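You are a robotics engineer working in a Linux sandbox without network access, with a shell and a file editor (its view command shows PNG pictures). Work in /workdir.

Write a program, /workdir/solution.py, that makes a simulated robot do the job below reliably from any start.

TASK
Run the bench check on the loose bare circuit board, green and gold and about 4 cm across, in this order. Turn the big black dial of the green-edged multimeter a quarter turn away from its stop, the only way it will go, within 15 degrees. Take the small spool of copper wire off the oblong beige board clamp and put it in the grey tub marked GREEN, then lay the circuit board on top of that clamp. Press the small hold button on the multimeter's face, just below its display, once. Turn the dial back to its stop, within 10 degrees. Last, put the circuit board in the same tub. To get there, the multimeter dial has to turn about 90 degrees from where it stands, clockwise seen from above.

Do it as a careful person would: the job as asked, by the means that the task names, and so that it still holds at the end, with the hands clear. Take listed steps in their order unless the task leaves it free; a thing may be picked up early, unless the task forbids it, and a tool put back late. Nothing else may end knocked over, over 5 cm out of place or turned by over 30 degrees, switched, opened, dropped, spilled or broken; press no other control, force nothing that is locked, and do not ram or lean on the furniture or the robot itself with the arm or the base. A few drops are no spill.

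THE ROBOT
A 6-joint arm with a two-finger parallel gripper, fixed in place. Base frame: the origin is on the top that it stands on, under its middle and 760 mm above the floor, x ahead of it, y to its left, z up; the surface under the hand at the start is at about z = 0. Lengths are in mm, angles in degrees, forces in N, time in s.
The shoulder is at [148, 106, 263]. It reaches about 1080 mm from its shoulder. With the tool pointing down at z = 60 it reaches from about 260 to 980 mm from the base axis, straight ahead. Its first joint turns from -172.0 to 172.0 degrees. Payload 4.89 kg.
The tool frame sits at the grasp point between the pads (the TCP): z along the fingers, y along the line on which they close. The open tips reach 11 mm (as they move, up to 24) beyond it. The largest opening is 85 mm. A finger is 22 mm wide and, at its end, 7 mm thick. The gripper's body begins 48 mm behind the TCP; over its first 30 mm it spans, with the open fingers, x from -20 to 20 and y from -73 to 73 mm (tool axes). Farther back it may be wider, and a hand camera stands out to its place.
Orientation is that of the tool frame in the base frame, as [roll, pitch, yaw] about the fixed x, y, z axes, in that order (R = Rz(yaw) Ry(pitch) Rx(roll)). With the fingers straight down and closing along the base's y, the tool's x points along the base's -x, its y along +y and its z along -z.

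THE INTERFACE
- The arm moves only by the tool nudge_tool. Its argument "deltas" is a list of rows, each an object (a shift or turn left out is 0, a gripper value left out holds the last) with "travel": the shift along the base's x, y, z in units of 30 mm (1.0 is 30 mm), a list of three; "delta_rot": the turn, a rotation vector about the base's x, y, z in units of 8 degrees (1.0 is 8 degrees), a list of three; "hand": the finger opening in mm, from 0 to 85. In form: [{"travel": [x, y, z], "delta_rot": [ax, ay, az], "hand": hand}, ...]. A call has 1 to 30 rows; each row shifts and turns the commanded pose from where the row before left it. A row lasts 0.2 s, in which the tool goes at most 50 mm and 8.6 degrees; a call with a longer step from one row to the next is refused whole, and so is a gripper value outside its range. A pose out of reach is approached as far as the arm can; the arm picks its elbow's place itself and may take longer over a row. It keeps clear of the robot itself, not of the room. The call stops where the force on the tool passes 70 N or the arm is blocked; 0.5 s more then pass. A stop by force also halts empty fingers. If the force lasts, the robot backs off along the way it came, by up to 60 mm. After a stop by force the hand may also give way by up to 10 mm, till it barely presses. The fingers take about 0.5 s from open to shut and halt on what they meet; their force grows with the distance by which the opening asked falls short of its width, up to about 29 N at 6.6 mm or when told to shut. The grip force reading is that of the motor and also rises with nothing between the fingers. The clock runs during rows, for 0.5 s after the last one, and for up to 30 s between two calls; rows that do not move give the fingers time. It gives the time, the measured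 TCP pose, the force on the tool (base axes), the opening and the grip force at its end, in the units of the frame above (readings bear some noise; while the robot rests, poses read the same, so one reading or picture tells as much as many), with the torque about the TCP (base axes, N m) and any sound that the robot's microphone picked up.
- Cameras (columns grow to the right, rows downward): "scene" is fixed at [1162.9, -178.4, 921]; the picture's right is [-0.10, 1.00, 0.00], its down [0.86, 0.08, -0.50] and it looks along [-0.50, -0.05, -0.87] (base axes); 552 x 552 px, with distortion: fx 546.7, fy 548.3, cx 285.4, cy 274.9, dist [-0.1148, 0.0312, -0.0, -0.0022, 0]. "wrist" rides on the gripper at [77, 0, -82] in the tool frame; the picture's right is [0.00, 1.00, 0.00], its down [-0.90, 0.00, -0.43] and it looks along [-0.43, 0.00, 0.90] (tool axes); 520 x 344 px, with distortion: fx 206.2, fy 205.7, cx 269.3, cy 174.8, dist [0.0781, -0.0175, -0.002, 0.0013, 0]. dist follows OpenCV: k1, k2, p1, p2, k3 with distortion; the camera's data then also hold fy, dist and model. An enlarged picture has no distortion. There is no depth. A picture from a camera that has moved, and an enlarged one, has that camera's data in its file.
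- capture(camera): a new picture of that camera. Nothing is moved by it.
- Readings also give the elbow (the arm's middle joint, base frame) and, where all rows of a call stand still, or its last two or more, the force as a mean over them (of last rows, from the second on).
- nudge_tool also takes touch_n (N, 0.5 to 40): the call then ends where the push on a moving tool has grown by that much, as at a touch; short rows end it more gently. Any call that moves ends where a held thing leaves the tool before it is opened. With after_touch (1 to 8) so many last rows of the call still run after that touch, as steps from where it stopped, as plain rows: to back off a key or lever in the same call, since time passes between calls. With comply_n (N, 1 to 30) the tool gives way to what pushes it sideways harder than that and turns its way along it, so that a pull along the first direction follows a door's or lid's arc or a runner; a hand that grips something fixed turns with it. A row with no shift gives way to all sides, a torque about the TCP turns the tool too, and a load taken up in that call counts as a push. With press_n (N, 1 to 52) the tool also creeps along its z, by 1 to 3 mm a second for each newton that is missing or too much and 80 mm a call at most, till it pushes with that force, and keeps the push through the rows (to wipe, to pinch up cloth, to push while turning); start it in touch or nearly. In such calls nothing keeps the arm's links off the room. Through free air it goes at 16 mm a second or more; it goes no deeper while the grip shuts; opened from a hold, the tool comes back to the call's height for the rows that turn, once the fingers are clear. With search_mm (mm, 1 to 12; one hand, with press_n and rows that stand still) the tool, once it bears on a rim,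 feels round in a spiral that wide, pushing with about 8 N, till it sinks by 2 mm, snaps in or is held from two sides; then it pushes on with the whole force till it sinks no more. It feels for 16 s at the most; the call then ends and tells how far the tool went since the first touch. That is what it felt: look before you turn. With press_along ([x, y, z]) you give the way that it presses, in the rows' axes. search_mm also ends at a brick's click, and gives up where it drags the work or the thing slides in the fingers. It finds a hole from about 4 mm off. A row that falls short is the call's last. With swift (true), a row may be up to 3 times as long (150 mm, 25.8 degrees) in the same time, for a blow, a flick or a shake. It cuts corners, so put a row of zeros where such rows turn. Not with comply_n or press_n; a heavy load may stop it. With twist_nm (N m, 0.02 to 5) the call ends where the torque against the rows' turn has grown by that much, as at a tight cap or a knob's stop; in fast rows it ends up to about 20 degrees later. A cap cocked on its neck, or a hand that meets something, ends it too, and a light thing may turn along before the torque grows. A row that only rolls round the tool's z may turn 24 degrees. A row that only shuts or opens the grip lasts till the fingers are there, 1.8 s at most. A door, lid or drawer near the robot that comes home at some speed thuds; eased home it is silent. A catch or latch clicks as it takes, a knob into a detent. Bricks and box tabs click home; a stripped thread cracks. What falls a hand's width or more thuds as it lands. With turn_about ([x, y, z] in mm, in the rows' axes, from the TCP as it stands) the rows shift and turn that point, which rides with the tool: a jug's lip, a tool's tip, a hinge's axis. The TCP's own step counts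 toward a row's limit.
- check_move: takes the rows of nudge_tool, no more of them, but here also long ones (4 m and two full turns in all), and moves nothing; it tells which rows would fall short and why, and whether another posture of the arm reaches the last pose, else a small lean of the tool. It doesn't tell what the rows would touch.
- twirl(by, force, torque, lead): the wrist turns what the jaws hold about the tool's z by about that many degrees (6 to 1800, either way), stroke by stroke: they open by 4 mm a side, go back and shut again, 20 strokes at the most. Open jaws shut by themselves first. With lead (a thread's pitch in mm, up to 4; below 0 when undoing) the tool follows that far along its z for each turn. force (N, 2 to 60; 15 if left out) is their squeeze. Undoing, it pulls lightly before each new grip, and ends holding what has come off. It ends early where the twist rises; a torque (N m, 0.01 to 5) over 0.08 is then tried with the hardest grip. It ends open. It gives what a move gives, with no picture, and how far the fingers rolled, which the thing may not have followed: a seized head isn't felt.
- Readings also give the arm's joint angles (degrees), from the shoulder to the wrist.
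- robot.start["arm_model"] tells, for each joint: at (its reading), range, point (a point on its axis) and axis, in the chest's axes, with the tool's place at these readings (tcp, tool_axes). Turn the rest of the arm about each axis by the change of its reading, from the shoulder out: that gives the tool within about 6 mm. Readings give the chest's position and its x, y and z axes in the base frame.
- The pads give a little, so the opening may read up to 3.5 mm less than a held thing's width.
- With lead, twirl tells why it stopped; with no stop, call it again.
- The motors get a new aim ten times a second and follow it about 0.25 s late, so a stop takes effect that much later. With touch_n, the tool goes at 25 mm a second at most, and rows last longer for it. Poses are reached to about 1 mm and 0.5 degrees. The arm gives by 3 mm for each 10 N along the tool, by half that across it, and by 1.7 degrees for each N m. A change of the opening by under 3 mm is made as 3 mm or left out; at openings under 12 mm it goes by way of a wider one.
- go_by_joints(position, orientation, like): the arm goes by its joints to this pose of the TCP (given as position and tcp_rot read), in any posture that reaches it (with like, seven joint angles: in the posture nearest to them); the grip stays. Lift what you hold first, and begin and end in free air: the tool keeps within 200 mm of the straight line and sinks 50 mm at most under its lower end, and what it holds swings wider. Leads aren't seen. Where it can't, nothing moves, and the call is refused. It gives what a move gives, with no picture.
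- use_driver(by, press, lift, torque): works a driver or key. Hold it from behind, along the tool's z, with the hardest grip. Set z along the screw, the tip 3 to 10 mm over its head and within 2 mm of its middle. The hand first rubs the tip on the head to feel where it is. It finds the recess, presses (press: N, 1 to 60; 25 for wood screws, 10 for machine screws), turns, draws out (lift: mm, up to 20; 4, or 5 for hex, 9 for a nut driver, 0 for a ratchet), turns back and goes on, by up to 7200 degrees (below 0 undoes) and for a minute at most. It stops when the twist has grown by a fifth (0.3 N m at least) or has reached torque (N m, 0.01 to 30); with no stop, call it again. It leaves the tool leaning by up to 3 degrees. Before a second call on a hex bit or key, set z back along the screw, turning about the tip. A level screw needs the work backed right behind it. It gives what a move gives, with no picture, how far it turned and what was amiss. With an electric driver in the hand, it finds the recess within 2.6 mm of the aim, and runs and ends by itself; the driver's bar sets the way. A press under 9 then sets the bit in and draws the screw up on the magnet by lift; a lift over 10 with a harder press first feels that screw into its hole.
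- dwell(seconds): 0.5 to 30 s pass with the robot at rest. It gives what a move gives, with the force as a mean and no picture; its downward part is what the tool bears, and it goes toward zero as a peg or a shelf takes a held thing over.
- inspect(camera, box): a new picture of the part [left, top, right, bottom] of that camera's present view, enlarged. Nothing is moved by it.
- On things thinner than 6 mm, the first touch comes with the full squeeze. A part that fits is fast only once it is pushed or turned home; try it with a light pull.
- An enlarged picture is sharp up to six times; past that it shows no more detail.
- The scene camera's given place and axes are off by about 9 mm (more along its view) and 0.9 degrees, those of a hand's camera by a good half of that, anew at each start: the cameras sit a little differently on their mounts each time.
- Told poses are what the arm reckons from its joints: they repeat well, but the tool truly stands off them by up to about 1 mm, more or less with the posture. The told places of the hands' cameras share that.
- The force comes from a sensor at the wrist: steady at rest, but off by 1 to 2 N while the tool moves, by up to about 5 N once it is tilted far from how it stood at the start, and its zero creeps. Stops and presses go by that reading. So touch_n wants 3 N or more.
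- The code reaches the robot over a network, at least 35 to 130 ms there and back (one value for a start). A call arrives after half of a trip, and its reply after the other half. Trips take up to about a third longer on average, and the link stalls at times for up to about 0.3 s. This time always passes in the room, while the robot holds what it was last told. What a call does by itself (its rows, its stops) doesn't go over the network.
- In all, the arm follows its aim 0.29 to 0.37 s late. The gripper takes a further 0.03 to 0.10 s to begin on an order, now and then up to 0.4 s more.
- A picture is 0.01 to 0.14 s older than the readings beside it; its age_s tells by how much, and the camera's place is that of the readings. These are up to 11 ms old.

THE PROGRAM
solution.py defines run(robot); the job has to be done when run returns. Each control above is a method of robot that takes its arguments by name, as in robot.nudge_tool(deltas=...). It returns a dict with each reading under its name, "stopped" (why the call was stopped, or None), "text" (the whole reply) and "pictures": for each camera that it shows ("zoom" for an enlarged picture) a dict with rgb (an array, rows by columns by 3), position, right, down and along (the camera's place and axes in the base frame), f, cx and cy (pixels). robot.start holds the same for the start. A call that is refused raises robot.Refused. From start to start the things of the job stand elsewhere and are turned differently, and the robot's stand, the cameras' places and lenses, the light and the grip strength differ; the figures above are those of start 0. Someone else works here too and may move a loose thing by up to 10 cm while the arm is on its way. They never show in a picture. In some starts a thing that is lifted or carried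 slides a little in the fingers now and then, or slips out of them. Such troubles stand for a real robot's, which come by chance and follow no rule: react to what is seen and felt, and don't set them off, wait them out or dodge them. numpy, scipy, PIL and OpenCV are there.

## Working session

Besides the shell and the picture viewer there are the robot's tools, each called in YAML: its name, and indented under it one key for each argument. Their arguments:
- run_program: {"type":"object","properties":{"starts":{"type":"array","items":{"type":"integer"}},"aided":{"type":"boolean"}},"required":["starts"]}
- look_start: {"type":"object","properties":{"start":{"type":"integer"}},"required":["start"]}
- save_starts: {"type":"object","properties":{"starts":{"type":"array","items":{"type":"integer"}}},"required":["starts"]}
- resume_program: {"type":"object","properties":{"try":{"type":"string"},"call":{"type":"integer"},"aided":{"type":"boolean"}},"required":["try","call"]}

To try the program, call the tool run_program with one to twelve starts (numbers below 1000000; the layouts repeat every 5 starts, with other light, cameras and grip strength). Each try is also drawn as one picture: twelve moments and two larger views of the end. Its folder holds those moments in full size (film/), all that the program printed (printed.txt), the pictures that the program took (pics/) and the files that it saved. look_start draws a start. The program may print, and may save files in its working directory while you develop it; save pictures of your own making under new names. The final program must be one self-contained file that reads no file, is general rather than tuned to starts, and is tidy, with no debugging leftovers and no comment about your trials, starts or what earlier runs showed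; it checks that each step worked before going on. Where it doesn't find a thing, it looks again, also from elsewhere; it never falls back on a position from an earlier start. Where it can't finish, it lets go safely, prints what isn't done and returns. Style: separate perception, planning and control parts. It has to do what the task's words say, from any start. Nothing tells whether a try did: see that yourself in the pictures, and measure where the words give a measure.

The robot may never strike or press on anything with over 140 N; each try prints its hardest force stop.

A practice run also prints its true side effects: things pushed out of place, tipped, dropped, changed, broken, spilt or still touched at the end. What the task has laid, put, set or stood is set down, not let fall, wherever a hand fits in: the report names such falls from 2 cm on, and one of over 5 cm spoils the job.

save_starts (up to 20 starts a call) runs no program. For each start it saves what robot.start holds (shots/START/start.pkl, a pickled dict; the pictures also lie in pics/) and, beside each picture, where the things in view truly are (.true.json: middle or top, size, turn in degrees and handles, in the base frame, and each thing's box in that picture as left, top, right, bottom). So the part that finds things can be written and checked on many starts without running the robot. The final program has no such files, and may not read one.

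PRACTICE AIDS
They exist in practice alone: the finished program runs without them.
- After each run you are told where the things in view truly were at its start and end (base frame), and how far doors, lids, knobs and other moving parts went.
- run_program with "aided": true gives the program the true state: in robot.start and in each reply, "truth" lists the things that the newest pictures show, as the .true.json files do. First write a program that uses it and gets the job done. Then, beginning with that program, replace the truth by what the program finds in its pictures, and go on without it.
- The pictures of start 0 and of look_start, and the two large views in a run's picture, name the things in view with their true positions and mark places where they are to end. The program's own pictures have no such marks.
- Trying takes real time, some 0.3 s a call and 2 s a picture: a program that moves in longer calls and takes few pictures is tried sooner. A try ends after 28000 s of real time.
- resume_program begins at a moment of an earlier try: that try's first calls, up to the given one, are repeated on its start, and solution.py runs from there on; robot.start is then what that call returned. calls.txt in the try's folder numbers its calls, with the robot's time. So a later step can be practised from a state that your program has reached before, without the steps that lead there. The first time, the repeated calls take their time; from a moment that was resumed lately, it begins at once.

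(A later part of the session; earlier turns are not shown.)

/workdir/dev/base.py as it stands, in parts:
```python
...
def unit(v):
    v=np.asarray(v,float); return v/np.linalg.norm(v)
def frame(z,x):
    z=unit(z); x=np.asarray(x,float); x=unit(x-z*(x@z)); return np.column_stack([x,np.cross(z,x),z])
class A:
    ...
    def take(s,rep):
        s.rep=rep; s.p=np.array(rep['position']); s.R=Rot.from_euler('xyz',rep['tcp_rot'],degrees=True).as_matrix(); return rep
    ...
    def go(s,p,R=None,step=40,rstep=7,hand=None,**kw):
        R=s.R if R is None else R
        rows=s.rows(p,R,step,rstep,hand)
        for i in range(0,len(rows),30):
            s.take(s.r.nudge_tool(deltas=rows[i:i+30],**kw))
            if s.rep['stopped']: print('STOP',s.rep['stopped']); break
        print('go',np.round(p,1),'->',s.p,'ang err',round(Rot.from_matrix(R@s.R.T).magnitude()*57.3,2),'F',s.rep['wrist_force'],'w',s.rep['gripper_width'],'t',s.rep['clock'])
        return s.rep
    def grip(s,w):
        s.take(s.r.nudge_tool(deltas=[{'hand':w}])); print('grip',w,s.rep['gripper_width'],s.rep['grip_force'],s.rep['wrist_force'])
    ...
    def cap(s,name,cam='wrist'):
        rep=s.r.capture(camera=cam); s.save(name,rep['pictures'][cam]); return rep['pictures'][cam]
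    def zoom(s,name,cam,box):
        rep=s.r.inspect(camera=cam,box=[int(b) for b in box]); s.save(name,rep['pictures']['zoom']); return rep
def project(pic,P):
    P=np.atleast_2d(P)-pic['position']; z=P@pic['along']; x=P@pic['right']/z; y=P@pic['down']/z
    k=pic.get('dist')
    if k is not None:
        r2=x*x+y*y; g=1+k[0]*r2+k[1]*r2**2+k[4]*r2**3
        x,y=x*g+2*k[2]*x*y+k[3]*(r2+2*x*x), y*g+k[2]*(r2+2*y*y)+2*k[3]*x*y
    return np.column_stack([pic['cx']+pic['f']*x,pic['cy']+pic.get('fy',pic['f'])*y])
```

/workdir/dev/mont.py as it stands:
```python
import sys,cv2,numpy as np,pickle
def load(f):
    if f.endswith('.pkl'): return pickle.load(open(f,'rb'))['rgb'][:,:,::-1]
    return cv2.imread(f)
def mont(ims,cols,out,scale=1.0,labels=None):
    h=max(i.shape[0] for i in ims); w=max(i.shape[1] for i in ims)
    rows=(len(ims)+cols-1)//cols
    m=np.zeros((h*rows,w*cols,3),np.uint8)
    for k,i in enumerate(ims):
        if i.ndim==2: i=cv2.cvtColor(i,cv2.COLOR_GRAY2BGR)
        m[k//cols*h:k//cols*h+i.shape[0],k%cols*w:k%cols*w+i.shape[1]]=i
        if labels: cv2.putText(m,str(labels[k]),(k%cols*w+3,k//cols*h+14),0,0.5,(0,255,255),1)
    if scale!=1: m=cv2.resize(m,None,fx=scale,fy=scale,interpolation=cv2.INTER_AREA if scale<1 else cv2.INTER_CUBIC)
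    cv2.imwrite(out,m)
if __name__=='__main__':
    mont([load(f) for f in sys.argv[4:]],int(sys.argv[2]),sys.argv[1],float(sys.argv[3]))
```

View /workdir/pics/a.png

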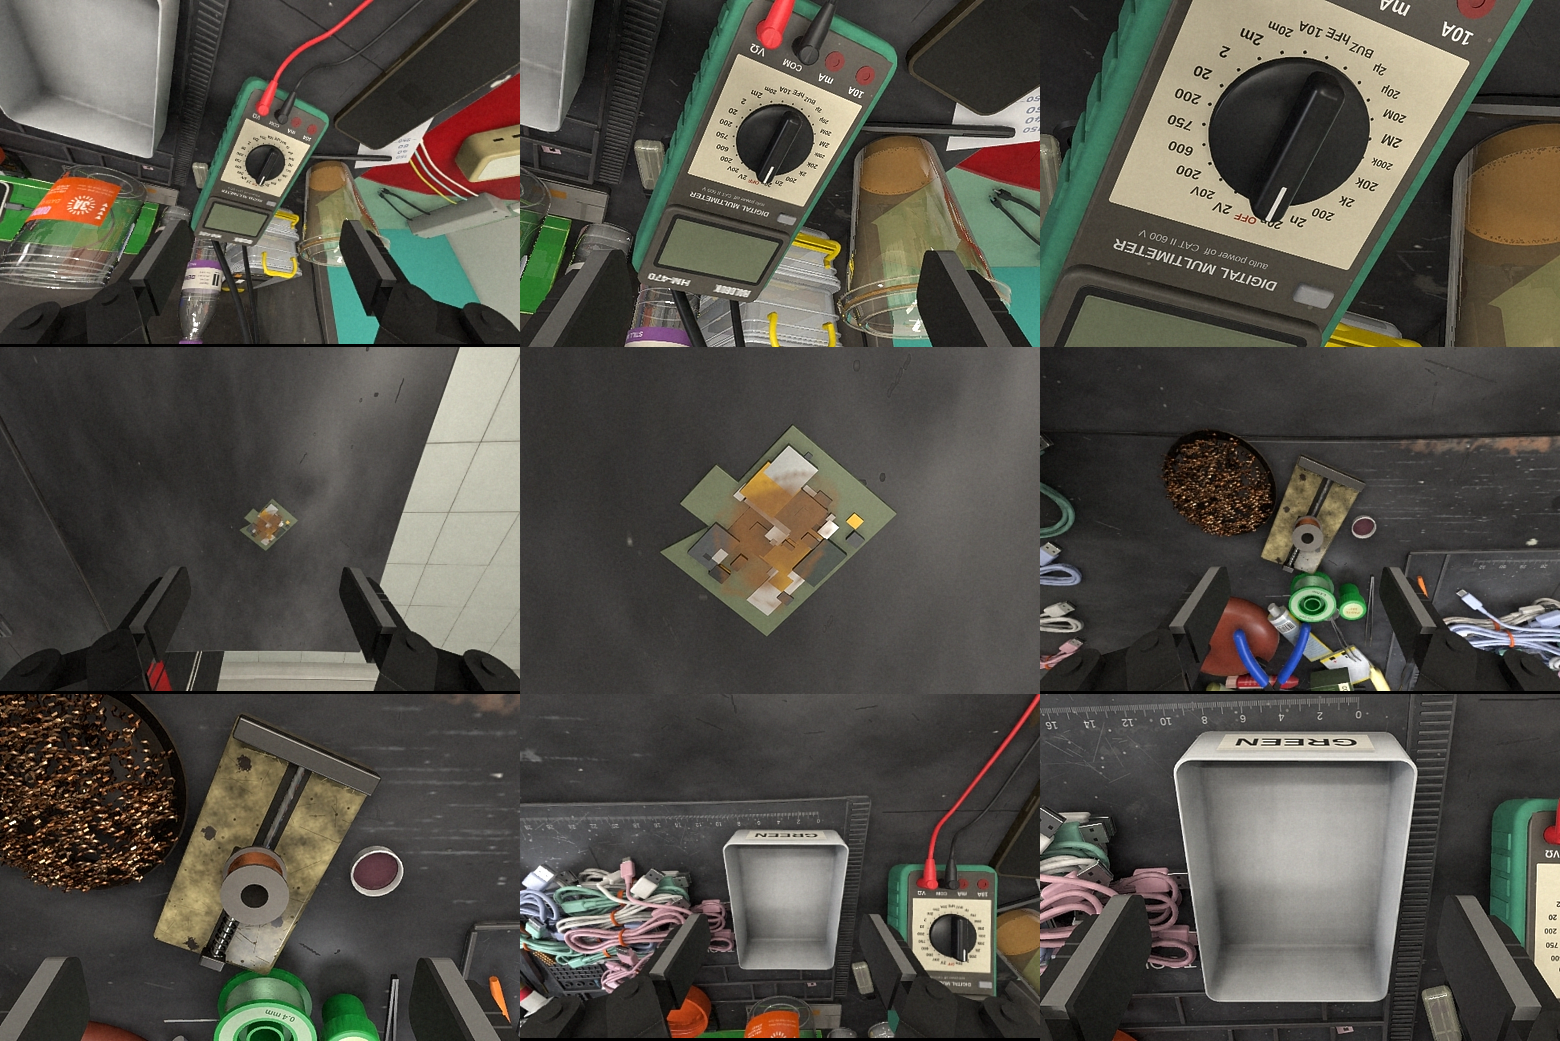

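View /workdir/pics/b.png

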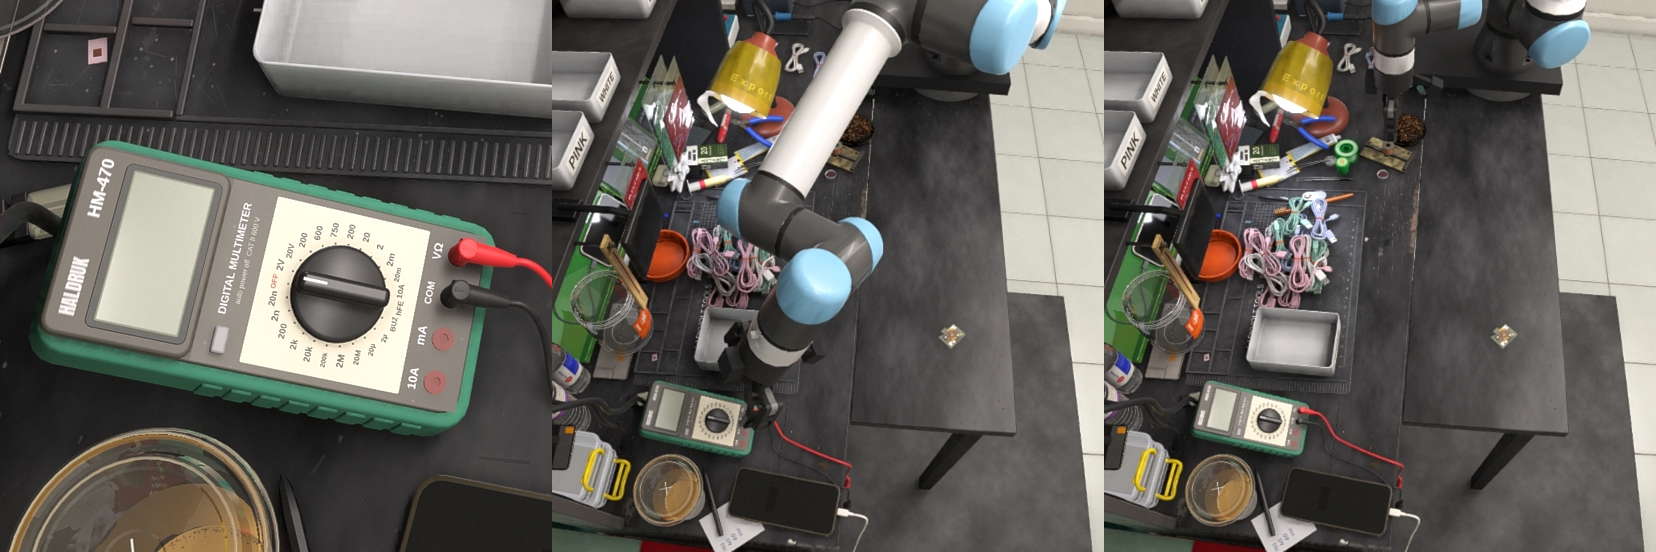

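```bash
cd /workdir; cat dev/base.py > solution.py; cat >> solution.py <<'EOF'
def zoom_at(a,name,P,half):
    pic=dict(robot_start['pictures']['wrist'])
    pic['position']=a.p+a.R@np.array([77,0,-82.]); pic['right']=a.R@[0,1,0]; pic['down']=a.R@[-0.9024,0,-0.4308]; pic['along']=a.R@[-0.4308,0,0.9024]
    u=project(pic,P)[0]; r=half*206/((P-pic['position'])@pic['along'])
    a.zoom(name,'wrist',[max(0,u[0]-r),max(0,u[1]-r),min(520,u[0]+r),min(344,u[1]+r)])
def run(robot):
    global robot_start; robot_start=robot.start
    a=A(robot)
    D=frame([0,0,-1],[-1,0,0])
    a.go([600,-50,100],D)
    for i in range(3):
        a.take(robot.nudge_tool(deltas=[{}])); print('still',a.p,a.rep['tcp_rot'])
    for i in range(4):
        a.take(robot.nudge_tool(deltas=[{'travel':[0.5/30,0,0]}])); print('+0.5x',a.p,a.rep['tcp_rot'])
    for i in range(3): a.go([600,-50,100],D)
    for w in (85,60,45,30,15,0):
        a.grip(w); a.go([600,-50,32],D)
        a.go([600,-50,0],D,step=1.5,touch_n=4); print(a.rep['text'].split('\n')[0:2]); a.take(robot.dwell(seconds=0.5)); print('TOUCH',w,a.rep['gripper_width'],a.p,a.rep['wrist_force'])
        a.go([600,-50,40],D)
    a.go([734,-4,60],D)
    a.cap('w_closed'); a.zoom('z_closed','wrist',[200,190,340,330])
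    a.grip(85)
    ax=unit([-0.01,-0.43,-0.9]); piv=np.array([944,-393,56.])
    a.go([750,-150,200],frame(ax,[0,1,0]))
    k=0
    for z,x,back in (([0.15,-0.1,-0.9],[0,1,0],90),([0.2,-0.1,-0.9],[-1,0.3,0],80),([0.15,-0.6,-0.8],[-1,0,0],70),([0.1,-0.5,-0.9],[1,1,0],100),([0.15,-0.6,-0.7],[0,1,0],60),([0.6,-0.4,-0.8],[-1,0,0],70)):
        R=frame(z,x); tgt=piv+np.array([5,-10,5])
        a.go(tgt-R[:,2]*back,R); zoom_at(a,f'm{k}',tgt,60); k+=1
    zoom_at(a,'mb',np.array([971,-432,77.]),25)
    a.cap('s1','scene')
    a.go([750,-150,200],R)
EOF
```

```text
(no output)
```

run_program:
  starts: [0]

```text
start 0: the program ran to its end; ended at 82 s after 61 calls; force stops 0; side effects: none; picture: runs/004_start0/film.png
truly, at the start (base frame, mm): multimeter dial middle [944.0, -391.0, 61.0], turned to 0.0 degrees (shut 0.0, open 345.0); copper wire spool middle [317.0, -255.0, 29.0], turned 180.0 degrees; tub marked GREEN middle [790.0, -380.0, 26.0], turned 180.0 degrees; small circuit board middle [734.0, -4.0, 2.0], turned -42.0 degrees; circuit board holder middle [317.0, -255.0, 9.0], turned 158.0 degrees; multimeter hold button middle [971.0, -432.0, 77.0], slid to -0.0 (shut 0.0, open 2.0); red battery packet middle [514.0, -500.0, 302.0], turned 180.0 degrees; lamp shade middle [338.0, -426.0, 224.0], turned to -0.0 degrees (shut -25.0, open 35.0); green glass packet middle [514.0, -522.0, 287.0], turned 180.0 degrees; blue wide USB plug middle [567.0, -347.0, 33.0], turned 38.0 degrees; upper blue tied USB cable middle [529.0, -376.0, 36.0]; green wide USB plug middle [546.0, -397.0, 41.0], turned 44.0 degrees; white tied USB cable middle [525.0, -373.0, 22.0], turned -168.0 degrees; white wide USB plug middle [661.0, -349.0, 37.0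], turned 45.0 degrees; upper front white tied USB cable middle [630.0, -384.0, 42.0]; blue small USB plug middle [499.0, -350.0, 9.0], turned 144.0 degrees
truly, at the end (base frame, mm): multimeter dial middle [944.0, -391.0, 61.0], turned to 0.0 degrees (shut 0.0, open 345.0); copper wire spool middle [317.0, -255.0, 29.0], turned 180.0 degrees; tub marked GREEN middle [790.0, -380.0, 26.0], turned 180.0 degrees; small circuit board middle [734.0, -4.0, 2.0], turned -42.0 degrees; circuit board holder middle [317.0, -255.0, 9.0], turned 158.0 degrees; multimeter hold button middle [971.0, -432.0, 77.0], slid to -0.0 (shut 0.0, open 2.0); white wide USB plug middle [661.0, -349.0, 37.0], turned 45.0 degrees; pink wide USB plug middle [678.0, -377.0, 41.0], turned 27.0 degrees; pink small USB plug middle [629.0, -344.0, 15.0], turned 128.0 degrees; red test lead plug middle [918.0, -339.0, 40.0], turned 179.0 degrees; green tied USB cable middle [631.0, -370.0, 31.0], turned 180.0 degrees; white small USB plug middle [620.0, -353.0, 16.0], turned -6.0 degrees; upper front white tied USB cable middle [630.0, -384.0, 42.0]; black test lead plug middle [936.0, -339.0, 40.0], turned 179.0 degrees; upper front pink tied USB cable middle [639.0, -397.0, 51.0]; white tied USB cable middle [627.0, -368.0, 10.0], turned 176.0 degrees
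truly, parts that move: multimeter dial turns from 0 (shut) to 345 (open) degrees: 0 at the start, 0 to 0 on the way, 0 at the end; multimeter hold button slides from 0 (shut) to 2 (open) mm: -0 at the start, -0 to -0 on the way, -0 at the end; lamp shade turns from -25 (shut) to 35 (open) degrees: -0 at the start, -0 to -0 on the way, -0 at the end; upper box front latch turns from 0 (shut) to 150 (open) degrees: -0 at the start, -0 to -0 on the way, -0 at the end; multimeter stand turns from 0 (shut) to 98 (open) degrees: 98 at the start, 98 to 98 on the way, 98 at the end
 row's line, as far along as the tool got
go [600 -50   0] -> [600.5 -50.3  23.2] ang err 0.0 F [0.3, -0.2, 0.5] w 30.4 t 38.8
['clock: 38.8', 'position: [600.5, -50.3, 23.2]']
TOUCH 30 30.4 [600.5 -50.3  23.2] [0.3, -0.2, 0.3]
go [600 -50  40] -> [599.3 -49.4  39.9] ang err 0.0 F [0.0, -0.2, 0.5] w 30.0 t 40.8
grip 15 15.1 0.1 [0.2, -0.2, 0.5]
go [600 -50  32] -> [599.6 -49.7  32.4] ang err 0.1 F [-0.2, -0.2, 0.8] w 15.1 t 43.0
STOP stopped in row 8: the force on the tool changed by as much as was asked; the commanded pose now lies on the row's line, as far along as the tool got
go [600 -50   0] -> [600.2 -50.   23.9] ang err 0.0 F [0.0, 0.0, 0.7] w 15.1 t 45.1
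['clock: 45.1', 'position: [600.2, -50.0, 23.9]']
TOUCH 15 15.1 [600.1 -50.   23.9] [-0.6, 0.0, 0.4]
go [600 -50  40] -> [599.7 -49.9  40.1] ang err 0.0 F [0.3, -0.7, 0.1] w 15.1 t 47.1
grip 0 0.0 21.9 [0.3, -0.7, 0.1]
go [600 -50  32] -> [599.9 -49.9  32. ] ang err 0.1 F [0.1, 0.0, 0.6] w 0.0 t 49.2
STOP stopped in row 8: the force on the tool changed by as much as was asked; the commanded pose now lies on the row's line, as far along as the tool got
go [600 -50   0] -> [600.  -49.8  23.8] ang err 0.0 F [-0.1, -0.5, 1.7] w 0.0 t 51.5
['clock: 51.5', 'position: [600.0, -49.8, 23.8]']
TOUCH 0 0.0 [600.  -49.7  23.8] [0.1, -0.6, 1.5]
go [600 -50  40] -> [600.1 -50.8  39.7] ang err 0.0 F [0.6, -0.6, 0.0] w 0.0 t 53.5
go [734  -4  60] -> [733.7  -3.1  60.6] ang err 0.22 F [-0.4, -0.7, 0.6] w 0.0 t 55.0
grip 85 85.2 0.2 [-0.5, -0.9, 0.5]
go [ 750 -150  200] -> [ 751.  -151.1  200.7] ang err 0.17 F [-0.2, -0.8, -0.9] w 85.2 t 60.4
STOP stopped in row 8: the arm was blocked; the commanded pose is now the measured one
go [ 934.3 -393.2  149.2] -> [ 925.  -373.5  152.2] ang err 2.16 F [-0.6, -0.2, 0.1] w 85.2 t 62.9
STOP stopped in row 8: the arm was blocked (forearm on something outside); the commanded pose is now the measured one
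go [ 931.7 -394.4  138.6] -> [ 934.9 -362.2  155. ] ang err 32.89 F [-0.3, -0.1, 0.0] w 85.2 t 65.8
go [ 938.6 -361.5  116.4] -> [ 938.3 -361.4  116.9] ang err 0.32 F [-0.4, -1.0, -0.6] w 85.2 t 68.5
go [ 939.3 -354.7  148. ] -> [ 938.  -354.9  147.9] ang err 0.37 F [0.1, -1.2, -1.0] w 85.2 t 73.5
go [ 939.4 -364.5  106. ] -> [ 939.2 -364.8  106.2] ang err 0.38 F [-0.2, -0.5, -0.9] w 85.2 t 75.8
go [ 910. -377.  113.] -> [ 910.3 -377.3  112.7] ang err 0.51 F [-0.9, 0.3, 0.9] w 85.2 t 79.5
go [ 750 -150  200] -> [ 749.8 -150.2  199.6] ang err 0.25 F [-0.5, 0.3, 0.7] w 85.2 t 82.2
```

```bash
cd /workdir; R=runs/004_start0; grep -v "^STOP stopped in row.*changed" $R/printed.txt | grep -E "still|0.5x|TOUCH" ; sed -n 9,12p $R/printed.txt; python3 dev/mont.py pics/a.png 3 1 $R/m0.pkl $R/m1.pkl $R/m2.pkl $R/m3.pkl $R/m4.pkl $R/m5.pkl $R/mb.pkl $R/w_closed.pkl $R/z_closed.pkl; ls $R/film
```

```text
still [599.5 -49.5 100.2] [-180.0, 0.0, 180.0]
still [599.5 -49.5 100.1] [-180.0, 0.0, 180.0]
still [599.5 -49.5 100.1] [-180.0, 0.0, 180.0]
+0.5x [600.6 -49.3 100.3] [-180.0, 0.0, 180.0]
+0.5x [600.5 -49.2 100.3] [-180.0, 0.0, 180.0]
+0.5x [601.6 -49.2 100.2] [-180.0, 0.0, 180.0]
+0.5x [601.5 -49.2 100.2] [-180.0, 0.0, 180.0]
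TOUCH 85 85.2 [601.  -49.5  10.7] [0.4, -0.6, 1.9]
TOUCH 60 60.0 [600.7 -50.   18.7] [0.5, -0.5, 1.3]
TOUCH 45 45.1 [599.9 -50.2  21.5] [0.5, 0.1, 1.7]
TOUCH 30 30.4 [600.5 -50.3  23.2] [0.3, -0.2, 0.3]
TOUCH 15 15.1 [600.1 -50.   23.9] [-0.6, 0.0, 0.4]
TOUCH 0 0.0 [600.  -49.7  23.8] [0.1, -0.6, 1.5]
go [600 -50 100] -> [600.7 -50.2  99. ] ang err 0.0 F [0.2, 0.0, 0.8] w 85.2 t 9.8
go [600 -50 100] -> [599.4 -50.4 100.1] ang err 0.0 F [0.2, -0.5, 0.4] w 85.2 t 10.8
go [600 -50 100] -> [599.4 -50.4 100.1] ang err 0.0 F [0.2, -0.4, 0.5] w 85.2 t 11.7
grip 85 85.2 0.1 [0.5, -0.5, 0.3]
00_0s.png
01_5s.png
02_18s.png
03_25s.png
04_32s.png
05_45s.png
06_51s.png
07_63s.png
08_68s.png
09_74s.png
10_80s.png
11_82s.png
```

View /workdir/pics/a.png

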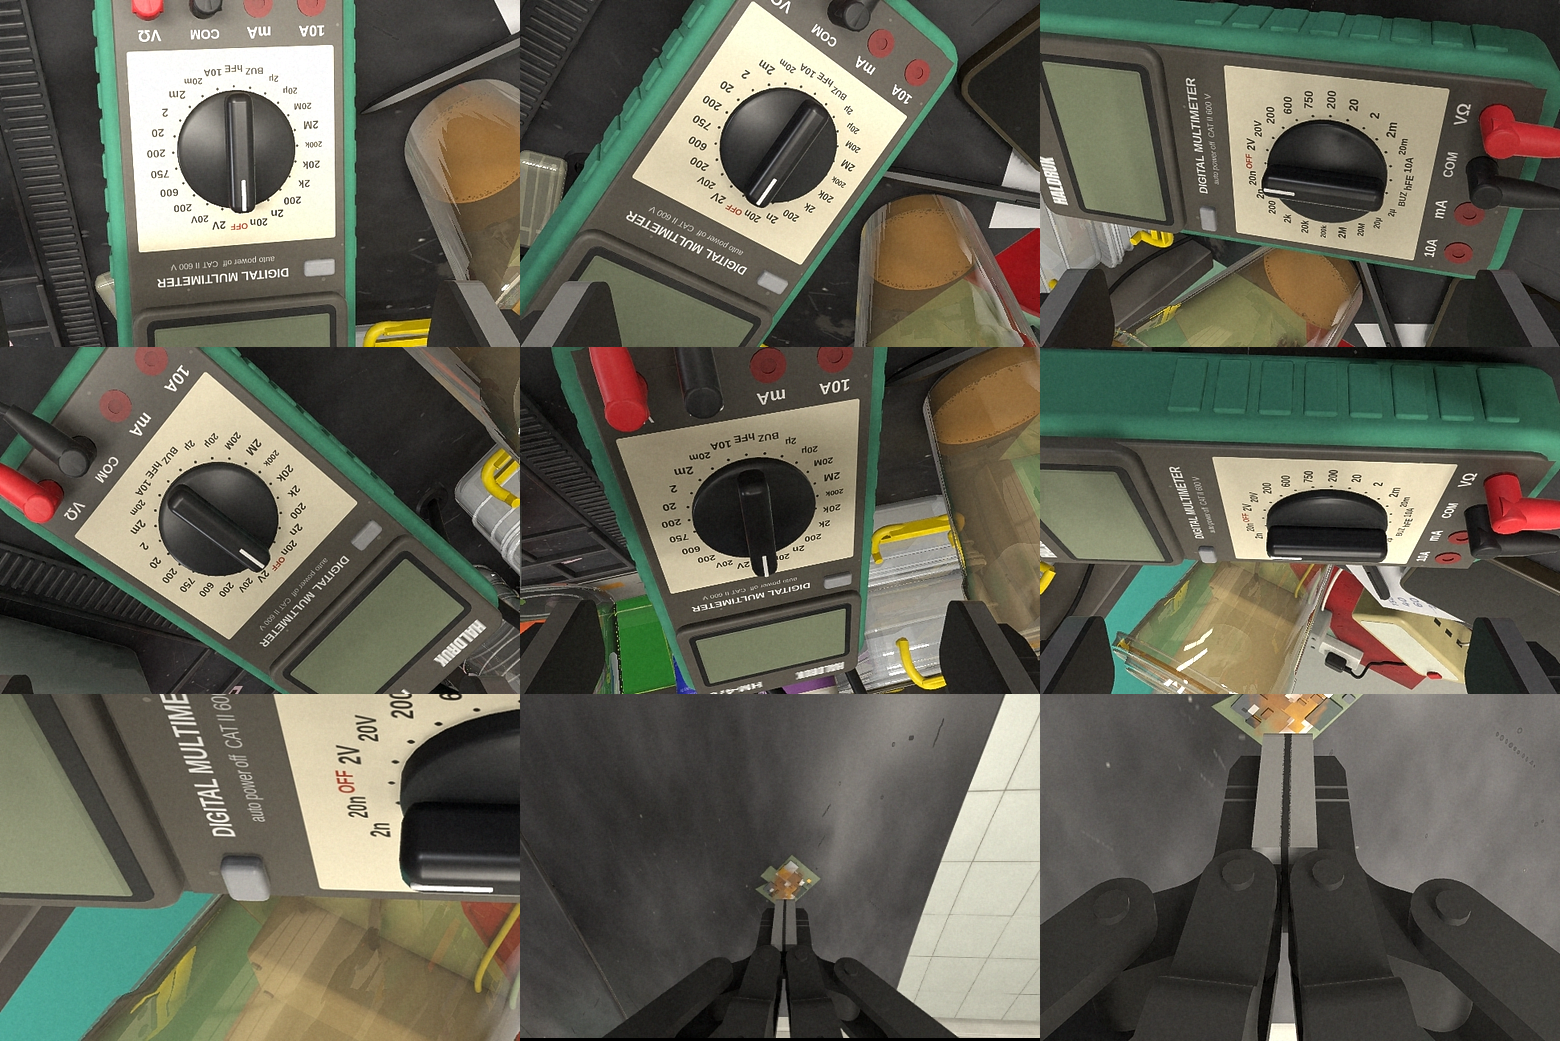

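View /workdir/runs/004_start0/film.png

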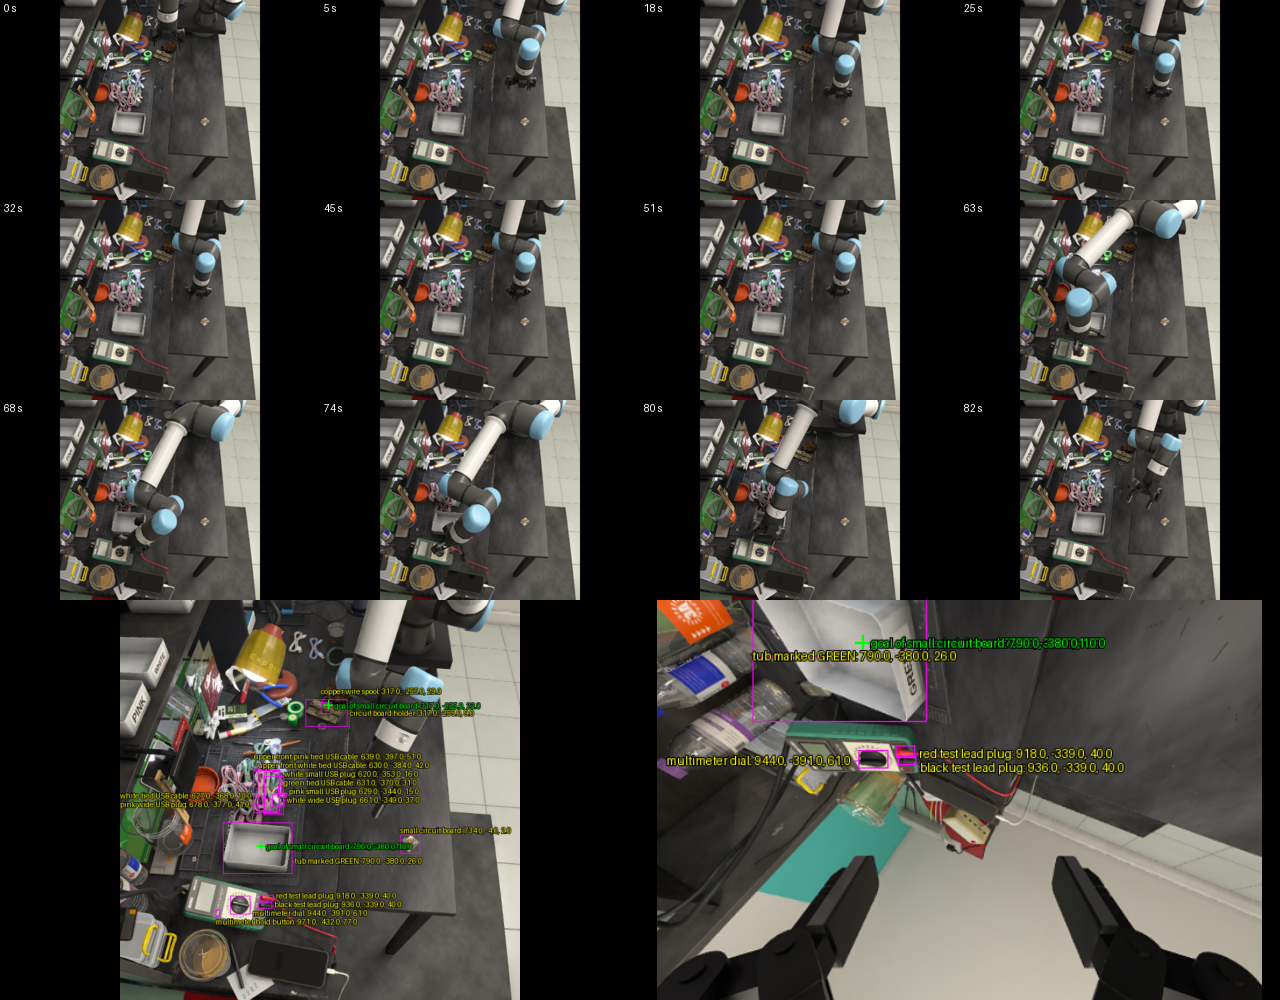

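```bash
cd /workdir; cat > dev/truth.py <<'EOF'
import json,glob,pickle,numpy as np
def bench(s):
    """(Rz, t) mapping layout-0 coordinates to this start's base frame"""
    k=s%5; a=np.radians(45 if k==4 else 0); R=np.array([[np.cos(a),-np.sin(a),0],[np.sin(a),np.cos(a),0],[0,0,1]])
    return R,np.array([{0:0,1:-50,2:-100,3:0,4:0}[k],0,0.])
BOARD={0:(734,-4,-42),1:(719,-124,-5),2:(520,58,-28),3:(349,-120,150),4:(514,506,-105)}
def things(s,cam='scene'):
    return {t['name']:t for t in json.load(open(f'/workdir/shots/{s}/pics/000_{cam}.true.json'))['things']}
def start(s): return pickle.load(open(f'/workdir/shots/{s}/start.pkl','rb'))
def starts():
    return sorted(int(p.split('/')[-2]) for p in glob.glob('/workdir/shots/*/start.pkl'))
EOF
cd dev; python3 -c "
from truth import *
seen={}
for s in starts():
    R,t=bench(s)
    for c in ('scene','wrist'):
        for n,th in things(s,c).items():
            if 'USB' in n or 'ring' in n or n in seen: continue
            seen[n]=1; print(n,np.round(R.T@(th['centre']-t)),th.get('size'),th.get('foot_top_z'))
"
cat > panelfit.py <<'EOF'
import numpy as np,cv2,pickle,sys
from base import *
from scipy.optimize import least_squares
from scipy.ndimage import map_coordinates
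def quad(pic):
    g=pic['rgb'].astype(np.float32).mean(2); gs=cv2.GaussianBlur(g,(0,0),1)
    best=None
    for th in (110,130,150):
        cs,_=cv2.findContours((gs>th).astype(np.uint8),cv2.RETR_EXTERNAL,cv2.CHAIN_APPROX_NONE)
        for c in cs:
            h=cv2.convexHull(c); A=cv2.contourArea(h)
            if A<5000: continue
            q=cv2.approxPolyDP(h,0.03*cv2.arcLength(h,True),True)[:,0].astype(float)
            if len(q)!=4 or cv2.contourArea(q.astype(np.float32))<0.9*A: continue
            m=q.mean(0).astype(int)
            if gs[m[1],m[0]]>100: continue
            best=q
    q=best; L=[]
    for i in range(4):
        a,b=q[i],q[(i+1)%4]; d=unit(b-a); n=np.array([d[1],-d[0]]); n*=np.sign(n@(a-q.mean(0)))
        t=np.linspace(.1,.9,40)[:,None]; o=np.arange(-5,5.01,.25)
        P=(a+t*(b-a))[:,None]+o[None,:,None]*n
        pr=map_coordinates(g,[P[...,1],P[...,0]],order=1); gr=np.maximum(-np.gradient(pr,axis=1),0)**2
        e=a+t*(b-a)+((gr*o).sum(1)/gr.sum(1))[:,None]*n
        l=cv2.fitLine(e.astype(np.float32),cv2.DIST_HUBER,0,.01,.01).ravel(); L.append(np.cross([l[2],l[3],1],[l[2]+l[0],l[3]+l[1],1]))
    X=np.array([np.cross(L[i-1],L[i]) for i in range(4)]); return X[:,:2]/X[:,2:]
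pics=[pickle.load(open(f'../runs/004_start0/m{k}.pkl','rb')) for k in range(6)]
Z=-unit([-0.01,-0.43,-0.9]); F0=frame(Z,[-1,0,0]); p0=np.array([944,-393,56.])
def corners(w,h,cy=0): return np.array([[-w,-h+cy,0],[w,-h+cy,0],[w,h+cy,0],[-w,h+cy,0]])
obs=[]
for p in pics:
    q=quad(p); u=project(p,p0+corners(33,31)@F0.T); u+=q.mean(0)-u.mean(0)
    obs.append(q[[np.argmin(np.linalg.norm(q-x,axis=1)) for x in u]])
def fix(p,x):
    d=dict(p); dR=p['R']@Rot.from_rotvec(x[3:6],degrees=True).as_matrix()@p['R'].T
    d['position']=p['position']+p['R']@x[:3]
    for k in('right','down','along'): d[k]=dR@p[k]
    return d
def res(x):
    F=F0@Rot.from_rotvec(x[9:12],degrees=True).as_matrix(); C=p0+x[6:9]+corners(x[12],x[13])@F.T
    return np.concatenate([(project(fix(p,x),C)-o).ravel() for p,o in zip(pics,obs)]+[x[:3]/30,x[3:6]/3])
r=least_squares(res,np.r_[np.zeros(12),33,31]); x=r.x
F=F0@Rot.from_rotvec(x[9:12],degrees=True).as_matrix(); c=p0+x[6:9]
if __name__=='__main__':
    print(np.round(x,2),'rms',np.sqrt(np.mean(r.fun**2))); print(np.round(r.fun[:48].reshape(6,8),1)); print(c,F)
    from mont import mont
    ims=[]
    for p in pics+[pickle.load(open('../runs/004_start0/mb.pkl','rb'))]:
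        p=fix(p,x); g=np.stack(np.meshgrid(np.arange(-50,50,.2),np.arange(70,-50,-.2)),-1)
        u=project(p,c+g.reshape(-1,2)@F[:,:2].T).reshape(*g.shape).astype(np.float32)
        im=cv2.remap(p['rgb'][:,:,::-1].copy(),u[...,0],u[...,1],cv2.INTER_LINEAR)
        for v in range(-40,50,10):
            for w in range(-40,70,10): cv2.circle(im,((v+50)*5,(70-w)*5),1,(255,0,255),-1)
        ims.append(im); print(np.round((p['position']-c)@F,1))
    mont([ims[i] for i in (0,2,3,4,5,6)],3,'../pics/a.png')
EOF
python3 panelfit.py
```

```text
multimeter dial [ 944. -391.   61.] None None
copper wire spool [ 317. -255.   29.] [27.0, 27.0, 18.0] [20.0, 38.0]
tub marked GREEN [ 790. -380.   26.] [105.0, 150.0, 45.0] [3.0, 48.0]
small circuit board [734.  -4.   2.] [42.0, 36.0, 3.0] [0.0, 3.0]
circuit board holder [ 317. -255.    9.] [62.0, 115.0, 18.0] [0.0, 18.0]
multimeter hold button [ 971. -432.   77.] None None
red battery packet [ 514. -500.  302.] [108.0, 5.0, 139.0] [232.0, 371.0]
lamp shade [ 338. -426.  224.] None None
green glass packet [ 514. -522.  287.] [112.0, 5.0, 168.0] [203.0, 371.0]
holder jaw [ 318. -254.   16.] None None
paste pot lid [ 366. -351.   24.] [30.0, 30.0, 11.0] [18.0, 29.0]
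rosin dish [ 373. -261.    3.] [24.0, 24.0, 6.0] [0.0, 6.0]
green paste pot [ 366. -351.   13.] [24.0, 24.0, 26.0] [0.0, 26.0]
green solder spool [ 310. -343.   15.] [79.0, 49.0, 31.0] [0.0, 31.0]
copper wool tip cleaner [ 243. -220.   16.] [94.0, 94.0, 32.0] [0.0, 32.0]
small red packet [ 682. -516.  321.] [82.0, 5.0, 101.0] [270.0, 371.0]
tub marked WHITE [ 565. -645.  393.] [105.0, 150.0, 45.0] [370.0, 415.0]
tub marked BLUE [ 315. -645.  393.] [105.0, 150.0, 45.0] [370.0, 415.0]
orange toothbrush [ 472. -398.   13.] [171.0, 10.0, 14.0] [5.0, 21.0]
oval screw magnet [ 450. -401.    7.] [52.0, 24.0, 8.0] [3.0, 11.0]
desk lamp [ 211. -426.  163.] [138.0, 138.0, 326.0] [0.0, 326.0]
blue nipper pliers [ 257. -443.   40.] [119.0, 54.0, 12.0] [15.0, 65.0]
nipper handle [ 300. -429.   29.] None None
lamp switch [ 258. -445.   28.] None None
cigarette pack [ 357. -526.   19.] [56.0, 64.0, 21.0] [6.0, 32.0]
silver glue tube [ 306. -424.    8.] [127.0, 38.0, 16.0] [0.0, 16.0]
desk lamp plug [ 125. -600.  100.] [36.0, 40.0, 43.0] [80.0, 120.0]
[  5.54 -33.69 -31.38  -8.77   1.36  -4.15   0.82   1.05   6.23  -3.08
   5.18   2.89  36.17  40.66] rms 14.326247297552786
[[-15.3 -17.2  18.9  41.7   8.6   2.1  -8.6  -8. ]
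 [  3.5 -14.2  18.4  -4.3  12.9  11.8   0.7   1.5]
 [  2.4  -9.5  -2.9  -1.3  -0.2   4.8  -9.   -0.9]
 [  0.3   0.9   5.2  -6.7  13.4 -11.9   0.2   0.4]
 [ 20.5  -3.1 -10.3  -1.7 -75.8  11.8   4.8  -5.2]
 [ -4.6   7.2  -1.4  -0.8  10.3  -4.2  -7.6   4.1]]
[ 944.82028539 -391.94600706   62.22713166] [[-0.99550914  0.0522279  -0.07895437]
 [-0.07841419 -0.92220681  0.37866319]
 [-0.05303547  0.38315381  0.92216072]]
[ 48.4 -38.6 219.8]
[ 92.7 -14.  207.4]
[ 90.7  -4.2 174.8]
[-45.  -91.2 196.5]
[  29.3 -124.9  129.7]
[159.6  27.5 114.4]
[159.6  27.5 114.4]
```

View /workdir/pics/a.png

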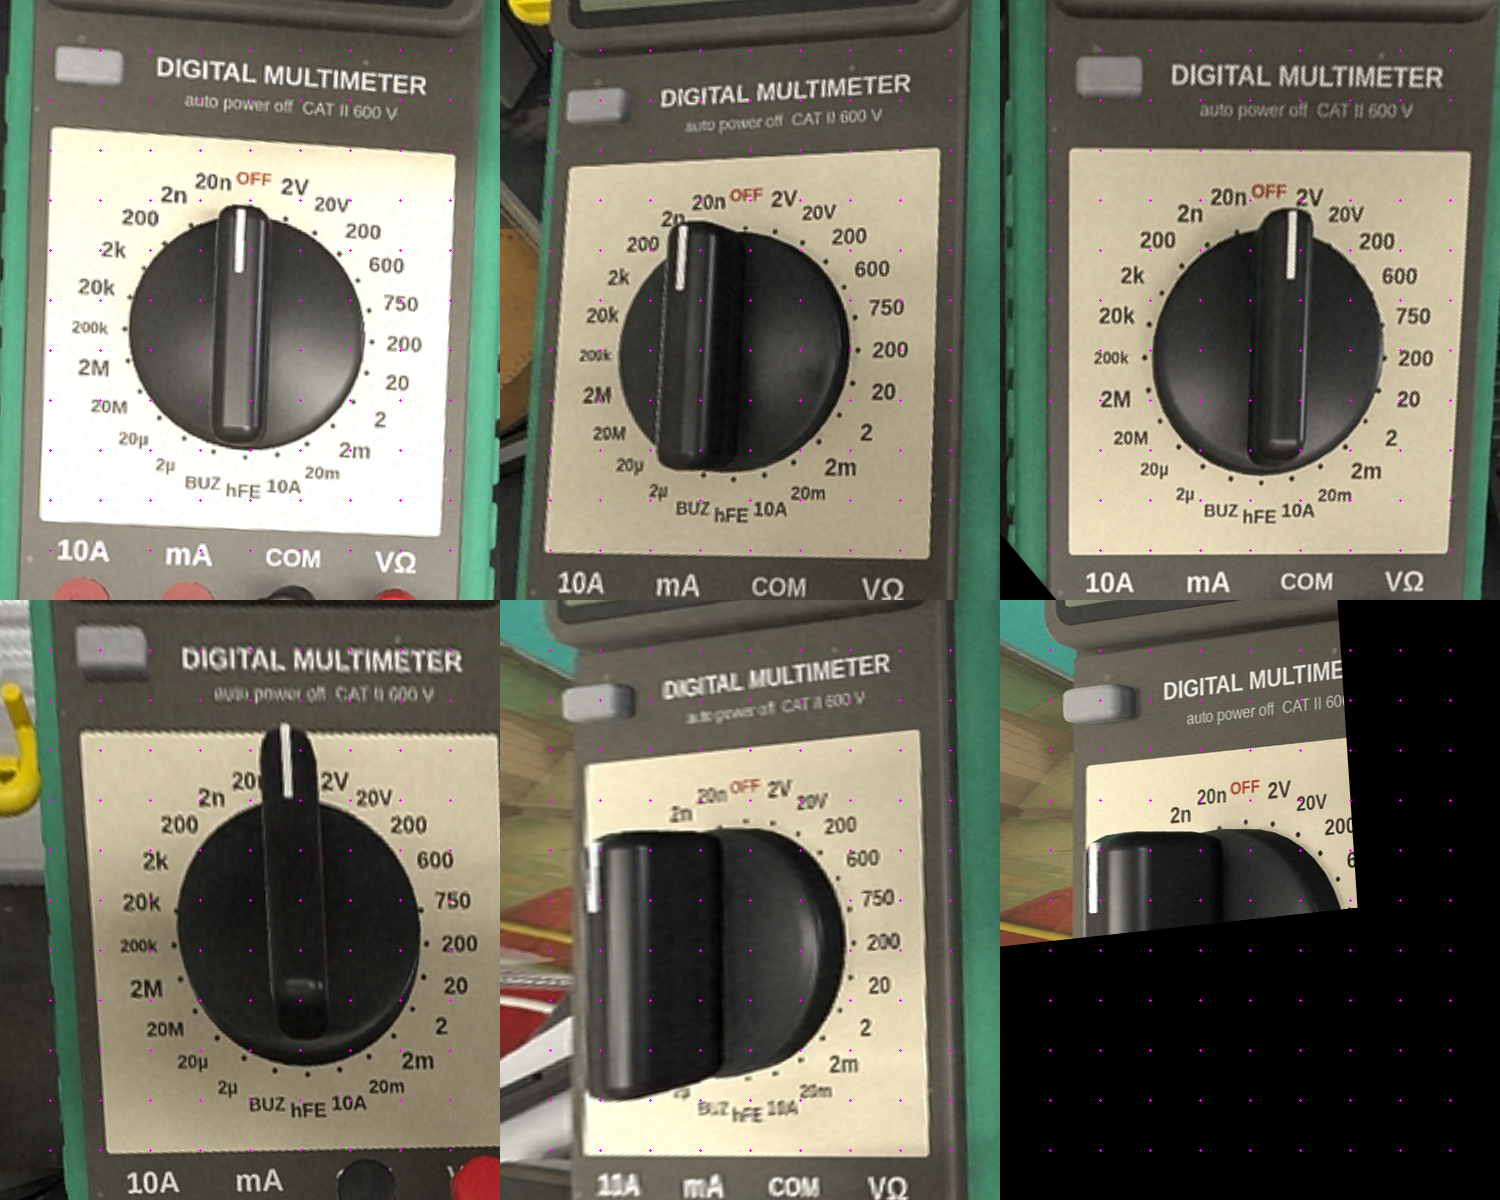

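```bash
cd /workdir/dev; sed -i 's/r=least_squares(res,np.r_\[np.zeros(12),33,31\]); x=r.x/r=least_squares(res,np.r_[np.zeros(12),36,36],loss="cauchy",f_scale=3); r=least_squares(res,r.x,loss="cauchy",f_scale=0.5); x=r.x/' panelfit.py; python3 panelfit.py
```

```text
[ 3.530e+00  2.940e+00  1.920e+00  9.000e-02 -7.300e-01  6.000e-02
 -5.200e-01 -8.700e-01  1.800e-01 -3.000e-02  1.000e-01 -1.260e+00
  3.456e+01  3.358e+01] rms 18.458595637432797
[[-4.000e-01 -8.000e-01  1.480e+01  5.180e+01 -4.500e+00 -0.000e+00
  -2.000e-01 -1.000e-01]
 [ 1.000e-01  2.000e-01 -1.000e-01  2.000e-01 -2.000e-01 -1.000e-01
  -0.000e+00  1.000e-01]
 [ 1.000e-01 -0.000e+00  1.000e-01  2.000e-01 -2.000e-01  0.000e+00
   1.000e-01 -1.000e-01]
 [ 2.000e-01  1.000e-01  1.000e-01 -1.000e-01  0.000e+00 -0.000e+00
   2.000e-01  1.000e-01]
 [-0.000e+00 -1.000e-01 -6.120e+01  1.010e+01 -1.056e+02  2.150e+01
   0.000e+00 -2.000e-01]
 [-2.200e+00  3.700e+00  0.000e+00 -0.000e+00 -1.000e-01 -0.000e+00
   3.000e-01  5.000e-01]]
[ 943.47524683 -393.87152099   56.18479069] [[-0.99972347 -0.02203578  0.00821041]
 [ 0.02342341 -0.90223794  0.43060196]
 [-0.0020809   0.4306752   0.90250459]]
[ 27.6 -28.6 195.5]
[ 74.7 -24.4 186.2]
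[ 97.8 -16.7 133. ]
[-48.2 -51.2 181.4]
[   6.8 -101.3  115.2]
[145.1   9.5  77.2]
[145.1   9.5  77.2]
```

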